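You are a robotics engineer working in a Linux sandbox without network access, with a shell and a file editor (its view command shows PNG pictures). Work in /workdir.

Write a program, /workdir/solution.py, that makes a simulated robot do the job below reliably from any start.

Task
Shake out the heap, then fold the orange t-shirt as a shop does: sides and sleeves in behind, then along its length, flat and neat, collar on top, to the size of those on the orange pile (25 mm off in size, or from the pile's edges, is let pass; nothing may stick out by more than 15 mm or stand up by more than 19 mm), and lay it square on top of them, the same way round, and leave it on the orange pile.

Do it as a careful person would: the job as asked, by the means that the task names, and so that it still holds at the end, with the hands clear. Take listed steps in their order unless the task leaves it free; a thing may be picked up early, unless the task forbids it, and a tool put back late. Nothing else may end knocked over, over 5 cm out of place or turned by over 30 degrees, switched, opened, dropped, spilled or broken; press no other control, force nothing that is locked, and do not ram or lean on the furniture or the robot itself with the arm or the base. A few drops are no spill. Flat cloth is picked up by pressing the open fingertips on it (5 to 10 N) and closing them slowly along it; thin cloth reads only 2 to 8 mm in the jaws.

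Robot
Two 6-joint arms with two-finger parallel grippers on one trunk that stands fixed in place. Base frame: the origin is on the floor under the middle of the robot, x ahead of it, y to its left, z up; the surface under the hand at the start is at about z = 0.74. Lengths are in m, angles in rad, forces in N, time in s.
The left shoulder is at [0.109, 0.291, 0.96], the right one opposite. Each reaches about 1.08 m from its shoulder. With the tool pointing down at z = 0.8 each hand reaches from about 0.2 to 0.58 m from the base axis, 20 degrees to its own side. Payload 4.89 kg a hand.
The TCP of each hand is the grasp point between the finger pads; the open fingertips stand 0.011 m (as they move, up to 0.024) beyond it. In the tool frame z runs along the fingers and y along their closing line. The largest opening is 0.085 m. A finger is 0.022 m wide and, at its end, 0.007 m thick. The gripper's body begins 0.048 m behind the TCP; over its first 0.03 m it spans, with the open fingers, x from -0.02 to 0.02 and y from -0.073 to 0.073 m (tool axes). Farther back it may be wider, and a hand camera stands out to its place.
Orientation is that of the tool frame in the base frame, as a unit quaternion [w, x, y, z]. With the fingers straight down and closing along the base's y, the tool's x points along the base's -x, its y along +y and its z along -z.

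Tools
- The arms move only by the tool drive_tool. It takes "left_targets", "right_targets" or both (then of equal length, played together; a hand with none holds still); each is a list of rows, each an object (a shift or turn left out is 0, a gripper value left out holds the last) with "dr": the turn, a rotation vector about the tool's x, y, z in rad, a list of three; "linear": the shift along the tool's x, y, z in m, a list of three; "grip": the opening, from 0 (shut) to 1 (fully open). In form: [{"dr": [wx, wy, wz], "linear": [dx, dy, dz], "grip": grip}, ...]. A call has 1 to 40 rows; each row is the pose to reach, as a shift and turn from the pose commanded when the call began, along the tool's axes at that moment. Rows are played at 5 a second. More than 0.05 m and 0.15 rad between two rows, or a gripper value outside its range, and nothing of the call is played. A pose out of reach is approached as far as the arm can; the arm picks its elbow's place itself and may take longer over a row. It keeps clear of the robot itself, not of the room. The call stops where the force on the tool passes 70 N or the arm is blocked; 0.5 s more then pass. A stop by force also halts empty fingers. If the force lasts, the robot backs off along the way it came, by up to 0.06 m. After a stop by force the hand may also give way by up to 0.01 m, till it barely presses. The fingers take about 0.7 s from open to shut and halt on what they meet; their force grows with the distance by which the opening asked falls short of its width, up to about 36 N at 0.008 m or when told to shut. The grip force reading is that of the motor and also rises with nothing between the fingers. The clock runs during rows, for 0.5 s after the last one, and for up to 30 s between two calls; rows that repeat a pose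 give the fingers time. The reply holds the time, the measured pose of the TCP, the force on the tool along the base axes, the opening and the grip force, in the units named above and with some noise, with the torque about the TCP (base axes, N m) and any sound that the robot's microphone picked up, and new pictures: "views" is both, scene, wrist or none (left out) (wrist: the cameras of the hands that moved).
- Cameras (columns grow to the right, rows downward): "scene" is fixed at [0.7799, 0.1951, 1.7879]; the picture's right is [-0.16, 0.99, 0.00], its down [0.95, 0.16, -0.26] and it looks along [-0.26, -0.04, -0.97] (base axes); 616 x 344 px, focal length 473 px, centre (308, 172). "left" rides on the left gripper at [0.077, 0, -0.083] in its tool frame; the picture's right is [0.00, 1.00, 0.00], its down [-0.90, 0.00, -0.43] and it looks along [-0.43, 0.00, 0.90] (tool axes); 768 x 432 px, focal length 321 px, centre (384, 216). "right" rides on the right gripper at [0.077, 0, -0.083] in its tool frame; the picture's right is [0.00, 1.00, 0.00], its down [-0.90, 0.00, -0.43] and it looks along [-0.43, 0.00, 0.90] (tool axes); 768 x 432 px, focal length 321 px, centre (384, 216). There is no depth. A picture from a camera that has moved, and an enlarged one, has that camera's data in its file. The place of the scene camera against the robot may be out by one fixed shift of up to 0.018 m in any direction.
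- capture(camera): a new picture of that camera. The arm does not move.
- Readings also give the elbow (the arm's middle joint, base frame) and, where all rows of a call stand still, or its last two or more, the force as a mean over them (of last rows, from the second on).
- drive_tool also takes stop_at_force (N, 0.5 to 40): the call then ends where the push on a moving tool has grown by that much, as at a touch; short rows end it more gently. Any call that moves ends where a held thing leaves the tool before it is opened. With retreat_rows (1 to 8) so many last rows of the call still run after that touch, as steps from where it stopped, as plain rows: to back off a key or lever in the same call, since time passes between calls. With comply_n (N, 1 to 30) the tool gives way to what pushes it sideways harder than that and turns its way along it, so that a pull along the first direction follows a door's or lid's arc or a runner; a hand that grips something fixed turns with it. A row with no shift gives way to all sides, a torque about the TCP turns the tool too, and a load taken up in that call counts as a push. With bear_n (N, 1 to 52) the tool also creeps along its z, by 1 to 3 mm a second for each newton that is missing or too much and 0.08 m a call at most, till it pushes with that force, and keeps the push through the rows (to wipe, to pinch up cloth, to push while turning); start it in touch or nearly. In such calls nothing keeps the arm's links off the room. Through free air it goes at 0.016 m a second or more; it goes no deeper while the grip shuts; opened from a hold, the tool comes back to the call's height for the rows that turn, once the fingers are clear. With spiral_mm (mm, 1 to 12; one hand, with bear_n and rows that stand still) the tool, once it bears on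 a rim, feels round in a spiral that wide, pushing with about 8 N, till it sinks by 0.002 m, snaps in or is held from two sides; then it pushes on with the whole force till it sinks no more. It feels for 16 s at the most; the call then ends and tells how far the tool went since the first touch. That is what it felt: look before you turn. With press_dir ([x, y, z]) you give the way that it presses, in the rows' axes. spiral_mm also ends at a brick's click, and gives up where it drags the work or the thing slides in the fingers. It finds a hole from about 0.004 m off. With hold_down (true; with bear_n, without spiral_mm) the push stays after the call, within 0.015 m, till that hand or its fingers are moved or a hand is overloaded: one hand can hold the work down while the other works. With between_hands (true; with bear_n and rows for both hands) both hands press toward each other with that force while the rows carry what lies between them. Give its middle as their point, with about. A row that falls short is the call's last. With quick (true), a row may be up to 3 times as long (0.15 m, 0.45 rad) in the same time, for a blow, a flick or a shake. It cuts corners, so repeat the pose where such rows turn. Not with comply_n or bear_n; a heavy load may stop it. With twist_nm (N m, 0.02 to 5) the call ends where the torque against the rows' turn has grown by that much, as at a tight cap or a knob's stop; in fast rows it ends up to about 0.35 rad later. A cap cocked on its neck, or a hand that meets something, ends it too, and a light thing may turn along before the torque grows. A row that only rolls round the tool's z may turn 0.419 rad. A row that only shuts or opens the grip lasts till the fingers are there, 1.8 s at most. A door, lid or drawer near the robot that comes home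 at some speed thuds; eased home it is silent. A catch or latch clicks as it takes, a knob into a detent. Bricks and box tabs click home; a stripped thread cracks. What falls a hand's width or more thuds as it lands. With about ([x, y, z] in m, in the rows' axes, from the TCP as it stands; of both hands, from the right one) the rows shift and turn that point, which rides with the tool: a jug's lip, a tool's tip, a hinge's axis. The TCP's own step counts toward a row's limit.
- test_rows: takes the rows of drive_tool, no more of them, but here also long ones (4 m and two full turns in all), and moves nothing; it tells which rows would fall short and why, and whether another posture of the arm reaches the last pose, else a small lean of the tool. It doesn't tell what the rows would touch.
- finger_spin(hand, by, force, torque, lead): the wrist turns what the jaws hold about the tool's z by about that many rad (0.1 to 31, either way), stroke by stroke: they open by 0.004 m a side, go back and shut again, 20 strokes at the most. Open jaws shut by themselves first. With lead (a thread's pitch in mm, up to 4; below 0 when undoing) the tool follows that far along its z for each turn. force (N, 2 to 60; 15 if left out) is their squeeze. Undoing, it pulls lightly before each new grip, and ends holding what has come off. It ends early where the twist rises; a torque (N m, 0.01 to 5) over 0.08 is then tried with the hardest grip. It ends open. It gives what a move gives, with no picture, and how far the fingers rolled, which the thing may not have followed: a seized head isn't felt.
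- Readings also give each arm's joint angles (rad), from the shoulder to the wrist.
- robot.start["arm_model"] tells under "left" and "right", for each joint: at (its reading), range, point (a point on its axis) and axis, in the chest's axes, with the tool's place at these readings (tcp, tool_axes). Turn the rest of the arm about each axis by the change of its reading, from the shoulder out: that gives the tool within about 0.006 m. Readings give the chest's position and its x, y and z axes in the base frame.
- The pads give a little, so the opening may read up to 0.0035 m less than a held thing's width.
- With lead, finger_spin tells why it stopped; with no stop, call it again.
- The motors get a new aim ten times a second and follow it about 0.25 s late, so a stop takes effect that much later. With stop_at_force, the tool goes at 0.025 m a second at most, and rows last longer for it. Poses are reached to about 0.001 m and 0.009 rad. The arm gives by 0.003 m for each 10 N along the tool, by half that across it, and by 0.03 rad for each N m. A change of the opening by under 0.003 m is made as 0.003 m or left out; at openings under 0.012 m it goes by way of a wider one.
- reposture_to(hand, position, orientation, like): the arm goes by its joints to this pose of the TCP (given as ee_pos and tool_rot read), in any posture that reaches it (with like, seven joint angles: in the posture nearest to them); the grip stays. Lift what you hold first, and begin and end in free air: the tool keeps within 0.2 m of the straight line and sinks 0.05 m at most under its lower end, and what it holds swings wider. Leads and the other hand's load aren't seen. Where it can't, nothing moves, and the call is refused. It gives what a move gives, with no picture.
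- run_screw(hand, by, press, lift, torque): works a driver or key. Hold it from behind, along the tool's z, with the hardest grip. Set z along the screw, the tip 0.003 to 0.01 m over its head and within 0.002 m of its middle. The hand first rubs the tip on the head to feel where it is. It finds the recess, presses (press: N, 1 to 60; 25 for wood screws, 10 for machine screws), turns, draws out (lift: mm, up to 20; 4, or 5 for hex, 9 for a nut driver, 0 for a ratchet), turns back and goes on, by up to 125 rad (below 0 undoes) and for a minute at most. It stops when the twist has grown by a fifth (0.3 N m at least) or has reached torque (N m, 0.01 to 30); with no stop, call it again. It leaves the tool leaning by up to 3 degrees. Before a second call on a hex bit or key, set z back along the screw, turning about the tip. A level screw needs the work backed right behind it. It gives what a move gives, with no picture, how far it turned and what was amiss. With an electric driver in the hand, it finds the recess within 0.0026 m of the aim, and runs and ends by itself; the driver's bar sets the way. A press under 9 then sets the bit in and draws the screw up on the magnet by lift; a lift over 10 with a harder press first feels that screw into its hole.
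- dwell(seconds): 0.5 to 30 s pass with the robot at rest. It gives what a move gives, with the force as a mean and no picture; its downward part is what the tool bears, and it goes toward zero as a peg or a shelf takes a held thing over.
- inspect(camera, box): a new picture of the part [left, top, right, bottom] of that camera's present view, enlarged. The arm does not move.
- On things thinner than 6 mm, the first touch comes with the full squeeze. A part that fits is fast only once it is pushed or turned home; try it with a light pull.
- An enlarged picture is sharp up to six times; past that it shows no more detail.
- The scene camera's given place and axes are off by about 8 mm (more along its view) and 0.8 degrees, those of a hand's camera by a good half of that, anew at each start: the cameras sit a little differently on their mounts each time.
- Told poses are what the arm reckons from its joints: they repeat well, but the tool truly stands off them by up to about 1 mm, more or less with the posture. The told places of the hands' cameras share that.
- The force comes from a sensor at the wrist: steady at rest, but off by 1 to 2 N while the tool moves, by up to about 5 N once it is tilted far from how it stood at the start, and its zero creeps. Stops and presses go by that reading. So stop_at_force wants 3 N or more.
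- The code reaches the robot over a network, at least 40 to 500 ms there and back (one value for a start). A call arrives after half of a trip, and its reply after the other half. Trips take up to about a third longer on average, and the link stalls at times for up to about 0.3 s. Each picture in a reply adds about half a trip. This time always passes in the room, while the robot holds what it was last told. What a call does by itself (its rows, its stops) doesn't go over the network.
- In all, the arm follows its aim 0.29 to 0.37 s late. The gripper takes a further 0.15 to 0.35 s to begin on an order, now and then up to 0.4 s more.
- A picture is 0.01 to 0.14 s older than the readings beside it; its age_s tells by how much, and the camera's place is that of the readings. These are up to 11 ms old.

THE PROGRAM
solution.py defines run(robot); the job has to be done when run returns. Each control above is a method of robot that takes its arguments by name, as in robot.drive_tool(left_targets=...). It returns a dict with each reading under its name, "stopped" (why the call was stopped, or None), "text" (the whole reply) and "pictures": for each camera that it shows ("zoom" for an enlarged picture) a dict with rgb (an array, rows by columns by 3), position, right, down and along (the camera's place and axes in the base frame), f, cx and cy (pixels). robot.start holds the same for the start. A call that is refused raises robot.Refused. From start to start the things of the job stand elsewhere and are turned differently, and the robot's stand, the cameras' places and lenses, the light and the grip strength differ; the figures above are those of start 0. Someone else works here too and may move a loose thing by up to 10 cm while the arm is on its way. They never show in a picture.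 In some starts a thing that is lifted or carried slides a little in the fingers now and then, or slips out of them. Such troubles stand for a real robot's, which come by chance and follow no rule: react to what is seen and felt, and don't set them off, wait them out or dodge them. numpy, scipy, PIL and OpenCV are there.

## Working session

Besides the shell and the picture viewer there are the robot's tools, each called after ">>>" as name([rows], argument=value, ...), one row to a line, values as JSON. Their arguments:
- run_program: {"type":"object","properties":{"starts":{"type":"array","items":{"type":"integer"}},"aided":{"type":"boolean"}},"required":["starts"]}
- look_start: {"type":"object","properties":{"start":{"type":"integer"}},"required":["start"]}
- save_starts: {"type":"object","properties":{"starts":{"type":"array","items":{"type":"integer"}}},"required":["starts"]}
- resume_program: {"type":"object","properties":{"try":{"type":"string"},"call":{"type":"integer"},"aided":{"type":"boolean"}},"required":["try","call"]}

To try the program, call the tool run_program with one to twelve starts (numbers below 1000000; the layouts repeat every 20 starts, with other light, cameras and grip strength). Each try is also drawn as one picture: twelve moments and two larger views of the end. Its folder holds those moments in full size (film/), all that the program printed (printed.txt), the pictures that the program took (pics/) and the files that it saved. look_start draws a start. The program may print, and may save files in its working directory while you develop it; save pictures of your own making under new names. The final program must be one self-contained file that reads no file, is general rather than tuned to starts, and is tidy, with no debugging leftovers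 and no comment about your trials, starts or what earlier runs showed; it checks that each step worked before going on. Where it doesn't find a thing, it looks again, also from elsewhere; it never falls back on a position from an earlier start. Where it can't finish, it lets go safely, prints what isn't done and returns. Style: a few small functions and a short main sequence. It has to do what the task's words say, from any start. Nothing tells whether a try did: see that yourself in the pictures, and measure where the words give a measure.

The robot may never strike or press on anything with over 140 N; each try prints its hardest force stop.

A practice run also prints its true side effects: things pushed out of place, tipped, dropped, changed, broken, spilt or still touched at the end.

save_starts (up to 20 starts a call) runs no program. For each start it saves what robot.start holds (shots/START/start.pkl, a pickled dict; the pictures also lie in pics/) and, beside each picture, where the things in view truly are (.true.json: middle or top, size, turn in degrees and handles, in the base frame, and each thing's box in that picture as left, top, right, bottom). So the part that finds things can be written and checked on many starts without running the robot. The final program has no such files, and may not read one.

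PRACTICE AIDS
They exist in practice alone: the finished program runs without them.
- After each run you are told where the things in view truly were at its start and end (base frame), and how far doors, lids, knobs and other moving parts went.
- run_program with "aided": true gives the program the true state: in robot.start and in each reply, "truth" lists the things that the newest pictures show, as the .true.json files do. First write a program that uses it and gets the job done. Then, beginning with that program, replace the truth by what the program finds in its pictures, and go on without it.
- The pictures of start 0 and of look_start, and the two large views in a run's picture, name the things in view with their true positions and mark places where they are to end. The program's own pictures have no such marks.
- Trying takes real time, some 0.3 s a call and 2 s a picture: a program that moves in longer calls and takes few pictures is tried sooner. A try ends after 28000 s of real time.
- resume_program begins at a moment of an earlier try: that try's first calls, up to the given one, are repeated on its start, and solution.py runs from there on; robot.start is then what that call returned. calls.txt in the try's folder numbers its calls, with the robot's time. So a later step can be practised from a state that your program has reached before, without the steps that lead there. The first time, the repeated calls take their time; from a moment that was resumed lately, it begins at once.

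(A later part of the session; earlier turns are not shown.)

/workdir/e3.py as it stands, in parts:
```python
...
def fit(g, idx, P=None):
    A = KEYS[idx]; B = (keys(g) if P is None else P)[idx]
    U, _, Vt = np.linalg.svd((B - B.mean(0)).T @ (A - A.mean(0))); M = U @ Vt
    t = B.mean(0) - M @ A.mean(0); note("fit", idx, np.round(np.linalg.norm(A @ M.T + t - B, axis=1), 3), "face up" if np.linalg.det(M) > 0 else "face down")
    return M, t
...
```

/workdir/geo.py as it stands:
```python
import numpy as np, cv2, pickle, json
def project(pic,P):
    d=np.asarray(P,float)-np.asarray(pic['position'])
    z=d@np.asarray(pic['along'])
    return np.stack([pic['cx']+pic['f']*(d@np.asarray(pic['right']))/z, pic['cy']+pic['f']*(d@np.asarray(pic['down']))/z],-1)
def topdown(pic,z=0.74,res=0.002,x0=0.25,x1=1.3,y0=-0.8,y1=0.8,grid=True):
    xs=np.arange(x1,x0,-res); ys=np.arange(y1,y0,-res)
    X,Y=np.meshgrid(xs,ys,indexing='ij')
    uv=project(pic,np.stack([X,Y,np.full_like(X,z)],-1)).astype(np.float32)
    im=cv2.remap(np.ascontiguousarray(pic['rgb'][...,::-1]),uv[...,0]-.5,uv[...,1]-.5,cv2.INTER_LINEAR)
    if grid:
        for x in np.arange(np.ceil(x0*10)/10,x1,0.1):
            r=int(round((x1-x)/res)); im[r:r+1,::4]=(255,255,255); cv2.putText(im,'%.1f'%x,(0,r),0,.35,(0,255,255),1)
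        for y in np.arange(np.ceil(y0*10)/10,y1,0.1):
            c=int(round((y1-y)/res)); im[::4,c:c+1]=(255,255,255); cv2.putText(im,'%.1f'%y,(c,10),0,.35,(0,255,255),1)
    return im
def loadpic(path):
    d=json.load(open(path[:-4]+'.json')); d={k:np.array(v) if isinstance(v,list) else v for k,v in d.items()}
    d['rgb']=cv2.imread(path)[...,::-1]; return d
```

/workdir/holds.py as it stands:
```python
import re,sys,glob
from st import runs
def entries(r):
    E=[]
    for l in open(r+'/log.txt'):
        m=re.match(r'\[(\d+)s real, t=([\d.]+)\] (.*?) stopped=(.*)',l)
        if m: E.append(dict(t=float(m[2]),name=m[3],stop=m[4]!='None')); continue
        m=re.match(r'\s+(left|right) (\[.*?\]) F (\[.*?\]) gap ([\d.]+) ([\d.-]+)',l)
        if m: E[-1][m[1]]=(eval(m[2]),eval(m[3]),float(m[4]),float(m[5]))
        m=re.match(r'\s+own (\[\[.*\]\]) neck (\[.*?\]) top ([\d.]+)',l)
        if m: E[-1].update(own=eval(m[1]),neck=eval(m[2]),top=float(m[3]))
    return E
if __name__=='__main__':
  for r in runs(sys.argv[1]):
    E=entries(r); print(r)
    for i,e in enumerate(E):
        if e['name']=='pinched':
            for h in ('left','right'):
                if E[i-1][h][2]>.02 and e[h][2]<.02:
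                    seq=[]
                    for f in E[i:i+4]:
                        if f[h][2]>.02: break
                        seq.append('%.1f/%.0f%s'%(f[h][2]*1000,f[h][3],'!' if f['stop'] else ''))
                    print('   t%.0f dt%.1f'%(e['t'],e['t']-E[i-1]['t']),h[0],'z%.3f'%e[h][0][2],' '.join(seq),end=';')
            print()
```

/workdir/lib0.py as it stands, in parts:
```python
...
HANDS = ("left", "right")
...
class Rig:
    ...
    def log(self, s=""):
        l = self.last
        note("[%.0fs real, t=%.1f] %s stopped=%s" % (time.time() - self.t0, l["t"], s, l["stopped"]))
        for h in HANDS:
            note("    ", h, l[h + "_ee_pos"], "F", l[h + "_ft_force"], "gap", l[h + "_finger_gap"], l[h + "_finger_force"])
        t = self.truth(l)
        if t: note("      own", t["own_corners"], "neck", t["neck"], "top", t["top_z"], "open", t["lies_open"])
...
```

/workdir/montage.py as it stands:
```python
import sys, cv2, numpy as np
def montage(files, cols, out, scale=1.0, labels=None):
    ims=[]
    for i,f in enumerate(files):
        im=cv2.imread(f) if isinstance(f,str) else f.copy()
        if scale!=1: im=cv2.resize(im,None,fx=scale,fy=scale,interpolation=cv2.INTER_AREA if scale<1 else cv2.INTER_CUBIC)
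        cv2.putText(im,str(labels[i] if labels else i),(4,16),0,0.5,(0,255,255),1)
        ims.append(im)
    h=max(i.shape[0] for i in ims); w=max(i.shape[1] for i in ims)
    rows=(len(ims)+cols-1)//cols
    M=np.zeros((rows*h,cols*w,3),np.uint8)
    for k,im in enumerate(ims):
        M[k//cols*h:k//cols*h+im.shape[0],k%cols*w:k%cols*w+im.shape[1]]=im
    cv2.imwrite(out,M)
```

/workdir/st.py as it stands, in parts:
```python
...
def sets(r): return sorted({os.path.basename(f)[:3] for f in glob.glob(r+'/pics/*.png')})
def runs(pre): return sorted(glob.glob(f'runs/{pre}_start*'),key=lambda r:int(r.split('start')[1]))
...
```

```bash
cd /workdir; cat > p_head.py <<'E'
"""Shake out the heaped t-shirt, fold it as a shop does and lay it on the orange pile.

The shirt is hung by its lowest point until the hands have two opposite corners, spread face up
with the collar to the right, and folded under three times: near side, far side, lower half.
"""
import cv2
import numpy as np
from scipy import ndimage, optimize
from scipy.spatial.transform import Rotation

LEFT, RIGHT = HANDS = ("left", "right")
OTHER = {LEFT: RIGHT, RIGHT: LEFT}
SIDE = {LEFT: 1.0, RIGHT: -1.0}
ARM_BASE = {LEFT: np.array([0.06, 0.42]), RIGHT: np.array([0.06, -0.42])}
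TABLE = 0.74
PILE_TOP = TABLE + 0.045
WIDTH, LENGTH = 0.286, 0.372        # a folded shirt

# Half of the shirt's outline as (u, v): u across from its middle, v from the collar to the hem.
HALF = np.array([[0, 0.017], [0.045, 0.013], [0.078, 0], [0.093, 0.015], [0.21, 0.074], [0.373, 0.193],
                 [0.285, 0.317], [0.24, 0.299], [0.242, 0.66], [0, 0.66]])
SLEEVE_TIP, HEM_CORNER = HALF[5], HALF[8]
BADGE = np.array([0, 0.165])        # middle of the white wheel on the chest

CELL = 0.002
CORNER = np.array([0.26, -0.70])
GRID = CORNER + CELL * np.moveaxis(np.mgrid[:440, :690], 0, -1)


class Trouble(Exception):
    """A step did not work."""


def unit(v):
    return np.asarray(v, float) / np.linalg.norm(v)


def heading(angle):
    return np.array([np.cos(angle), np.sin(angle)])


def angle_of(v):
    return np.arctan2(v[1], v[0])


class Frame:
    """Place of a flat thing: (u, v) on it -> (x, y). Its v axis points at the given angle."""

    def __init__(self, origin, angle, mirror=1):
        self.origin, self.angle, self.mirror = np.asarray(origin, float), angle, mirror
        self.axes = np.array([mirror * heading(angle - np.pi / 2), heading(angle)])

    def __call__(self, uv):
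        return self.origin + np.asarray(uv) @ self.axes

    def local(self, xy):
        return (np.asarray(xy) - self.origin) @ self.axes.T

E
cat > p_see.py <<'E'

# ---------------------------------------------------------------- seeing

def colours(picture, points):
    """Redness, yellowness and log brightness at these 3-D points; NaN where they are out of sight."""
    rays = points - np.asarray(picture["position"])
    depth = np.maximum(rays @ np.asarray(picture["along"]), 1e-6)
    a, b = rays @ np.asarray(picture["right"]) / depth, rays @ np.asarray(picture["down"]) / depth
    r, g, blue = np.moveaxis(np.log(cv2.GaussianBlur(picture["rgb"].astype(np.float32), (0, 0), 0.8) + 4), -1, 0)
    columns, rows = (np.float32(picture[c] + picture["f"] * t - 0.5) for c, t in (("cx", a), ("cy", b)))
    seen = cv2.remap(np.dstack([r - g, g - blue, g]), columns, rows, cv2.INTER_LINEAR, borderValue=[np.nan] * 3)
    seen[(b > 0.10) & (np.abs(a) > 0.36 - 0.3 * b)] = np.nan        # behind the open fingers
    return seen


def level(z):
    return np.dstack([GRID, np.full(GRID.shape[:2], z)])


def table_colour(picture):
    seen = colours(picture, level(TABLE))[(GRID[..., 0] > 0.45) & (np.abs(GRID[..., 1]) < 0.45)]
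    seen = seen[np.isfinite(seen[:, 0])]
    return np.median(seen[seen[:, 2] > np.percentile(seen[:, 2], 60)], axis=0)


def orangeness(seen, table):
    """+1 on orange cloth, -1 off it, 0 where nothing is seen."""
    return np.nan_to_num(np.clip((seen[..., 0] - table[0] - 0.15) / 0.08, -1, 1))


def value_at(image, xy):
    cells = np.moveaxis((np.asarray(xy) - CORNER) / CELL, -1, 0)
    return ndimage.map_coordinates(image, cells, order=1)


def largest(mask):
    labels, count = ndimage.label(ndimage.binary_opening(mask, iterations=2))
    if not count:
        raise Trouble("no cloth is seen")
    return labels == 1 + np.argmax(np.bincount(labels.ravel())[1:])


def outline(*lines):
    """Points and outward normals along lines that run anticlockwise round a shape."""
    points, normals = [], []
    for line in lines:
        for a, b in zip(np.asarray(line, float)[:-1], np.asarray(line, float)[1:]):
            n = max(1, round(np.linalg.norm(b - a) / 0.015))
            points += [a + (b - a) * (i + 0.5) / n for i in range(n)]
            normals += [unit([b[1] - a[1], a[0] - b[0]])] * n
    return np.array(points), np.array(normals)


def mirrored(line):
    return np.asarray(line)[::-1] * [-1, 1]


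def agreement(cloth, frame, shape, margin):
    """For each outline point: 1 where cloth lies inside it and none outside."""
    points, normals = shape
    return (value_at(cloth, frame(points - margin * normals)) - value_at(cloth, frame(points + margin * normals))) / 2


def find_shape(cloth, shape, angles, mirrors=(1,)):
    """The frame in which the outline fits the cloth best, and the share of its seen points that fit."""
    coarse = ndimage.gaussian_filter(cloth, 2)[::3, ::3].astype(np.float32)
    coarse, (points, normals), found = np.pad(coarse, 60), shape, []
    for frame in (Frame([0, 0], angle, mirror) for angle in angles for mirror in mirrors):
        cells = [np.rint(frame(points + side * normals) / (3 * CELL)).astype(int) for side in (-0.012, 0.012)]
        low = np.vstack(cells).min(0)
        kernel = np.zeros(np.vstack(cells).max(0) - low + 1, np.float32)
        for where, sign in zip(cells, (1, -1)):
            np.add.at(kernel, tuple((where - low).T), sign)
        _, score, _, (column, row) = cv2.minMaxLoc(cv2.matchTemplate(coarse, kernel, cv2.TM_CCORR))
        found.append((score, CORNER + 3 * CELL * (np.array([row, column]) - low - 60), frame))
    _, origin, frame = max(found, key=lambda f: f[0])
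    smooth = ndimage.gaussian_filter(cloth, 2.5)

    def moved(step):
        trial = Frame([0, 0], frame.angle + 4 * step[2], frame.mirror)
        return Frame(origin + step[:2] + frame(points.mean(0)) - trial(points.mean(0)), trial.angle, trial.mirror)

    best = moved(optimize.minimize(lambda step: -agreement(smooth, moved(step), shape, 0.005).sum(), np.zeros(3),
                                   method="Nelder-Mead",
                                   options={"initial_simplex": np.eye(4, 3) * 0.006, "xatol": 2e-4}).x)
    seen = np.abs(value_at(cloth, best(points + 0.012 * normals))) > 0.01
    return best, np.sum(agreement(cloth, best, shape, 0.012) > 0.6) / max(seen.sum(), len(points) / 2)


def edge_shift(cloth, frame, line, reach=0.03):
    """How far outside this straight stretch of outline the cloth's edge truly runs (0 if it isn't seen)."""
    points, normals = outline(line)
    shifts = np.arange(-reach, reach, 0.001)
    scores = np.array([sum(agreement(cloth, frame, (points + s * normals, normals), m).mean() for m in (0.003, 0.008))
                       for s in shifts])
    return shifts[scores > 0.95 * scores.max()].mean() if scores.max() > 0.7 else 0.0


def find_badge(cloth, near):
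    """The middle of the wheel that is printed on the shirt's front, or None."""
    solid = ndimage.binary_fill_holes(cloth > 0)
    radius = np.linalg.norm(np.mgrid[-25:26, -25:26], axis=0) * CELL
    ring = np.float32((radius > 0.026) & (radius < 0.038))
    match = cv2.filter2D(np.float32(solid & (cloth < 0)), -1, ring / ring.sum())
    match[np.linalg.norm(GRID - near, axis=-1) > 0.06] = 0
    return GRID[match > 0.9 * match.max()].mean(0) if match.max() > 0.25 else None

E
cat p_head.py p_see.py > see.py; cat > t1.py <<'E'
from see import *
from st import runs,sets
from geo import loadpic
from montage import montage
from holds import entries
import os,sys,time,json
def cmap(r,num,cams,pile=None):
    best=np.full(GRID.shape[:2],9.); cl=np.zeros(GRID.shape[:2])
    for c in cams:
        tab=table_colour(loadpic(f'{r}/pics/000_{c}.png')); p=loadpic(f'{r}/pics/{num}_{c}.png')
        o=orangeness(colours(p,level(TABLE+.004)),tab); d=np.where(o!=0,np.linalg.norm(GRID-p['position'][:2],axis=-1),9)
        cl=np.where(d<best,o,cl); best=np.minimum(best,d)
    cl[(GRID[...,0]<.355)|(GRID[...,1]<-.527)]=0
    n=int(r.split('start')[1])%20
    t=json.load(open(f'shots/{n}/pics/000_scene.true.json'))['things'][0]
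    F=Frame(t['top'][:2],np.radians(t['yaw']+90)); cl[(np.abs(F.local(GRID))<[.17,.21]).all(-1)]=0
    return cl
def draw(cl,F=None,shape=None,pts=()):
    im=np.dstack([np.uint8(cl*100+128)]*3).copy()
    def px(p): return tuple(int(round(a)) for a in ((np.asarray(p)-CORNER)/CELL)[::-1])
    if F is not None:
        for p in F(shape[0]): cv2.circle(im,px(p),2,(0,0,255),-1)
    for p in pts:
        if p is not None: cv2.circle(im,px(p),5,(0,200,0),-1)
    return np.ascontiguousarray(im[::-1,::-1][:,190:])
if __name__=='__main__':
    ims=[];lab=[]
    DIAG=outline(np.vstack([mirrored(HALF[1:3]),HALF[:8],[[.241,.48]]]))
    for r in runs('006'):
        S=sets(r); cl=cmap(r,S[9],['left']); t=time.time()
        F,q=find_shape(cl,DIAG,np.radians(np.arange(0,360,4)),(1,-1)); b=find_badge(cl,F(BADGE))
        ims.append(draw(cl,F,DIAG,[b])); lab.append('%s q%.2f a%.0f m%d'%(r[14:],q,np.degrees(F.angle),F.mirror)); print(lab[-1],None if b is None else F.local(b).round(3),round(time.time()-t,2))
    FULL=outline(HALF,mirrored(HALF))
    for r in runs('006'):
        S=sets(r)
        if len(S)<14: continue
        cl=cmap(r,S[13],['left','right'])
        F,q=find_shape(cl,FULL,np.radians(np.arange(-120,-60,3))); b=find_badge(cl,F(BADGE))
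        ims.append(draw(cl,F,FULL,[b])); lab.append('%s q%.2f a%.0f'%(r[14:],q,np.degrees(F.angle))); print(lab[-1],None if b is None else F.local(b).round(3))
    montage(ims,6,'v/a.png',scale=.6,labels=lab)
E
python t1.py
```

```text
4 q0.81 a229 m-1 [-0.006  0.183] 0.26
7 q0.98 a219 m-1 None 0.25
11 q0.81 a227 m-1 None 0.25
13 q0.97 a226 m-1 [-0.003  0.182] 0.26
15 q0.84 a226 m-1 None 0.26
16 q0.88 a225 m-1 None 0.26
17 q0.84 a225 m-1 None 0.26
24 q0.79 a229 m-1 [-0.003  0.182] 0.27
27 q0.84 a225 m-1 None 0.27
31 q0.84 a228 m-1 None 0.26
33 q0.60 a244 m-1 [-0.006  0.169] 0.27
44 q1.00 a223 m-1 [-0.002  0.183] 0.27
4 q0.35 a-96 [-0.001  0.154]
11 q0.47 a-82 [0.002 0.179]
13 q0.46 a-94 [-0.011  0.16 ]
15 q0.50 a-100 [-0.014  0.22 ]
16 q0.43 a-80 [-0.028  0.179]
17 q0.27 a-95 [0.043 0.197]
24 q0.44 a-101 [0.012 0.181]
27 q0.33 a-91 None
31 q0.49 a-84 [-0.004  0.179]
33 q0.38 a-98 [-0.005  0.154]
44 q0.48 a-94 [-0.003  0.171]
```

View /workdir/v/a.png

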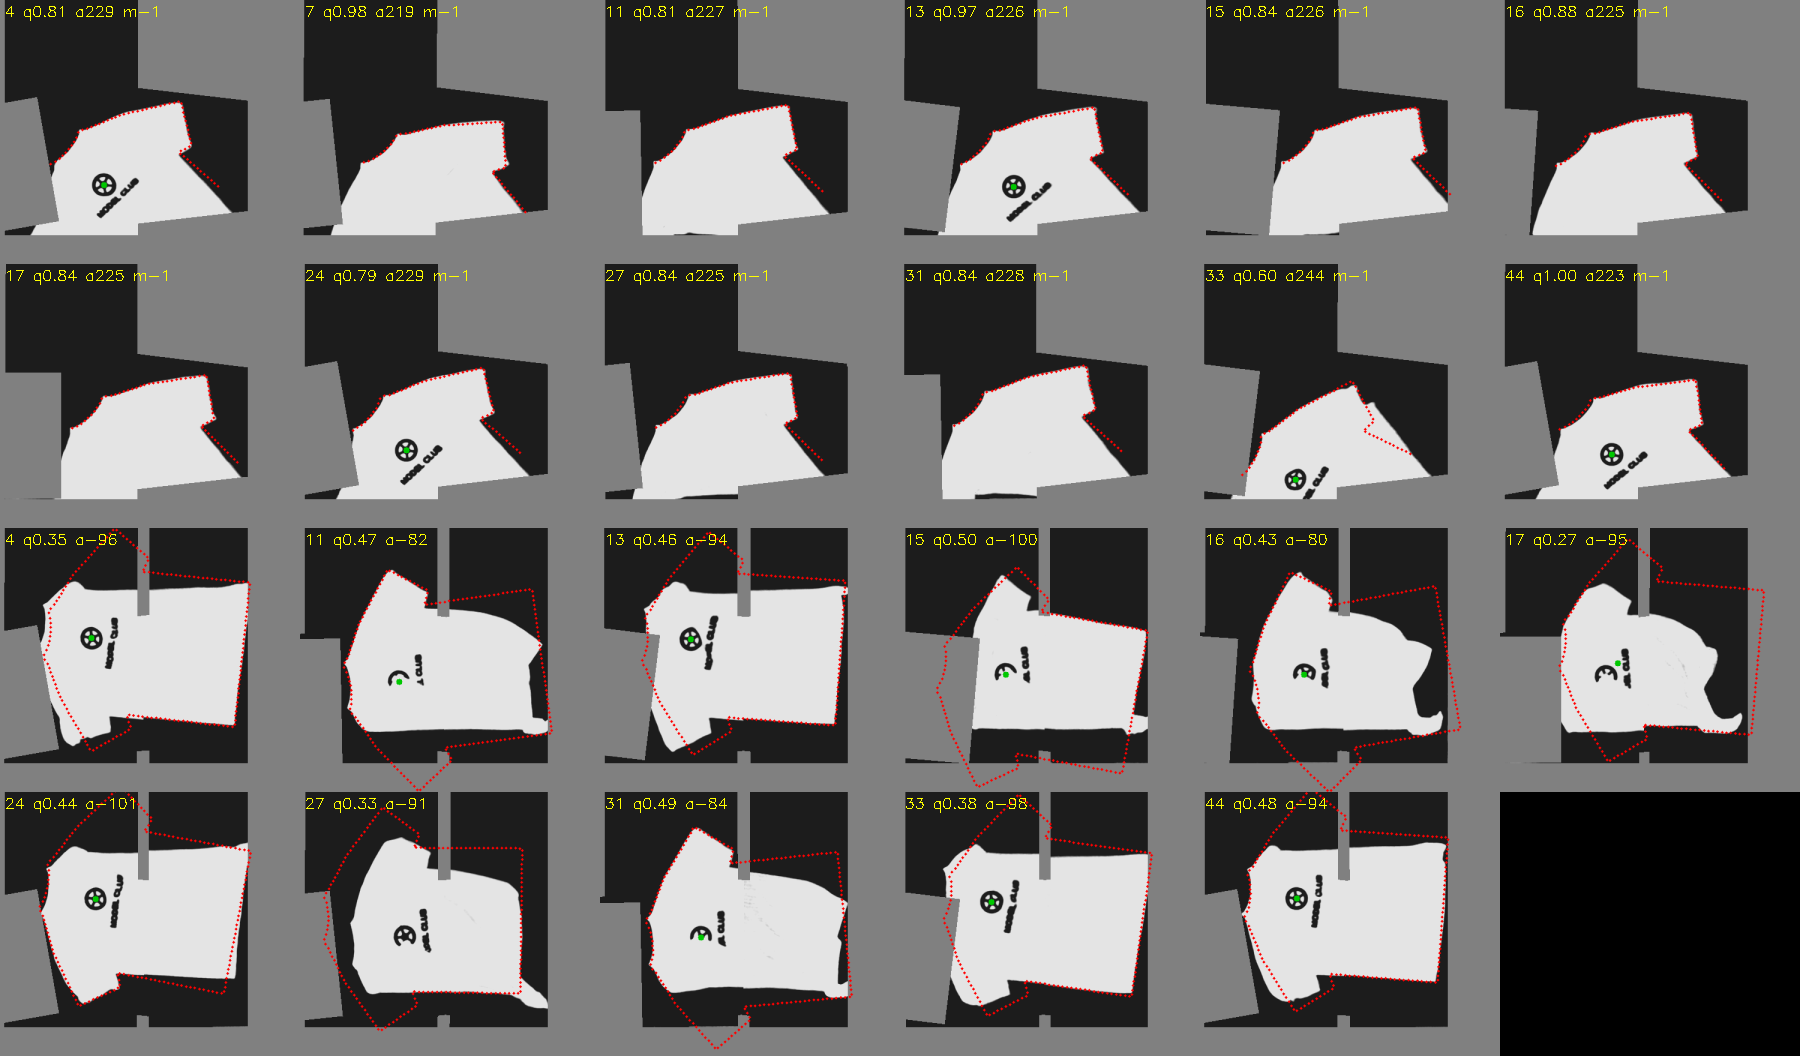

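```bash
cd /workdir; python - <<'E'
import re
s=open('p_see.py').read()
i=s.index('def find_badge')
s=s[:i]+'''def find_print(cloth):
    """The shirt's frame from the wheel and the line of text on its chest; None if they don't show."""
    white = ndimage.binary_fill_holes(cloth > 0) & (cloth < 0)
    radius = np.linalg.norm(np.mgrid[-25:26, -25:26], axis=0) * CELL
    ring = np.float32((radius > 0.028) & (radius < 0.038))
    match = cv2.filter2D(np.float32(white), -1, ring / ring.sum())
    wheel = GRID[np.unravel_index(match.argmax(), match.shape)]
    away = np.linalg.norm(GRID - wheel, axis=-1)
    text = GRID[white & (away > 0.052) & (away < 0.13)]
    if match.max() < 0.4 or len(text) < 80:
        return None
    across = np.linalg.eigh(np.cov(text.T))[1][:, 0]
    across *= np.sign(across @ (text.mean(0) - wheel))
    return Frame(wheel - WHEEL * across, angle_of(across))

'''
open('p_see.py','w').write(s)
h=open('p_head.py').read()
h=h.replace("BADGE = np.array([0, 0.165])        # middle of the white wheel on the chest","WHEEL = 0.182                       # v of the white wheel on the chest")
h=h.replace("[0.242, 0.66], [0, 0.66]])","[0.242, 0.67], [0, 0.67]])")
open('p_head.py','w').write(h)
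E
cat p_head.py p_see.py > see.py; cat > t2.py <<'E'
from t1 import *
ims=[];lab=[]
FULL=outline(HALF,mirrored(HALF))
for k,cams in ((9,['left']),(13,['left','right'])):
  for r in runs('006'):
    S=sets(r)
    if len(S)<14: continue
    cl=cmap(r,S[k],cams); F=find_print(cl)
    if F is None: print(r,k,None); continue
    e=[edge_shift(cl,F,l,.05) for l in ([[.242,.48],[.242,.6]],mirrored([[.242,.48],[.242,.6]]),HALF[3:5],mirrored(HALF[3:5]),[[.2,.67],[.05,.67]],[[-.05,.67],[-.2,.67]])]
    print(r,k,np.round(e,3))
    ims.append(draw(cl,F,FULL,[])); lab.append('%s a%.0f'%(r[14:],np.degrees(F.angle)))
montage(ims,6,'v/a.png',scale=.6,labels=lab)
for r in runs('006'):
    E=entries(r); p=[e for e in E if e['name']=='pinched']
    if len(p)>2: print(r, np.linalg.norm(np.array(p[2]['left'][0])-p[2]['right'][0]).round(3),end='; ')
E
python t2.py
```

```text
runs/006_start4 9 [0.    0.006 0.    0.015 0.    0.   ]
runs/006_start11 9 None
runs/006_start13 9 [ 0.     0.    -0.006  0.012  0.     0.   ]
runs/006_start15 9 None
runs/006_start16 9 None
runs/006_start17 9 None
runs/006_start24 9 [ 0.    -0.002  0.     0.01   0.     0.   ]
runs/006_start27 9 None
runs/006_start31 9 None
runs/006_start33 9 [0.    0.03  0.    0.004 0.    0.   ]
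runs/006_start44 9 [ 0.     0.    -0.014  0.008  0.     0.   ]
runs/006_start4 13 [-0.014 -0.019  0.    -0.009  0.022  0.018]
runs/006_start11 13 [-0.047  0.    -0.001  0.    -0.05   0.   ]
runs/006_start13 13 [-0.01  -0.027  0.    -0.019  0.018  0.01 ]
runs/006_start15 13 [-0.031  0.     0.    -0.035  0.     0.   ]
runs/006_start16 13 [-0.033  0.     0.006 -0.001  0.     0.   ]
runs/006_start17 13 [-0.022  0.     0.     0.     0.     0.   ]
runs/006_start24 13 [-0.031 -0.015 -0.003 -0.014  0.006 -0.004]
runs/006_start27 13 [0.    0.    0.012 0.    0.    0.   ]
runs/006_start31 13 [-0.05   0.    -0.001  0.    -0.033  0.   ]
runs/006_start33 13 [-0.011 -0.021  0.    -0.004  0.024  0.018]
runs/006_start44 13 [-0.012 -0.026 -0.002 -0.012  0.008 -0.002]
runs/006_start4 0.59; runs/006_start7 0.549; runs/006_start11 0.577; runs/006_start13 0.59; runs/006_start15 0.568; runs/006_start16 0.565; runs/006_start17 0.573; runs/006_start24 0.584; runs/006_start27 0.564; runs/006_start31 0.578; runs/006_start33 0.582; runs/006_start44 0.561; 
```

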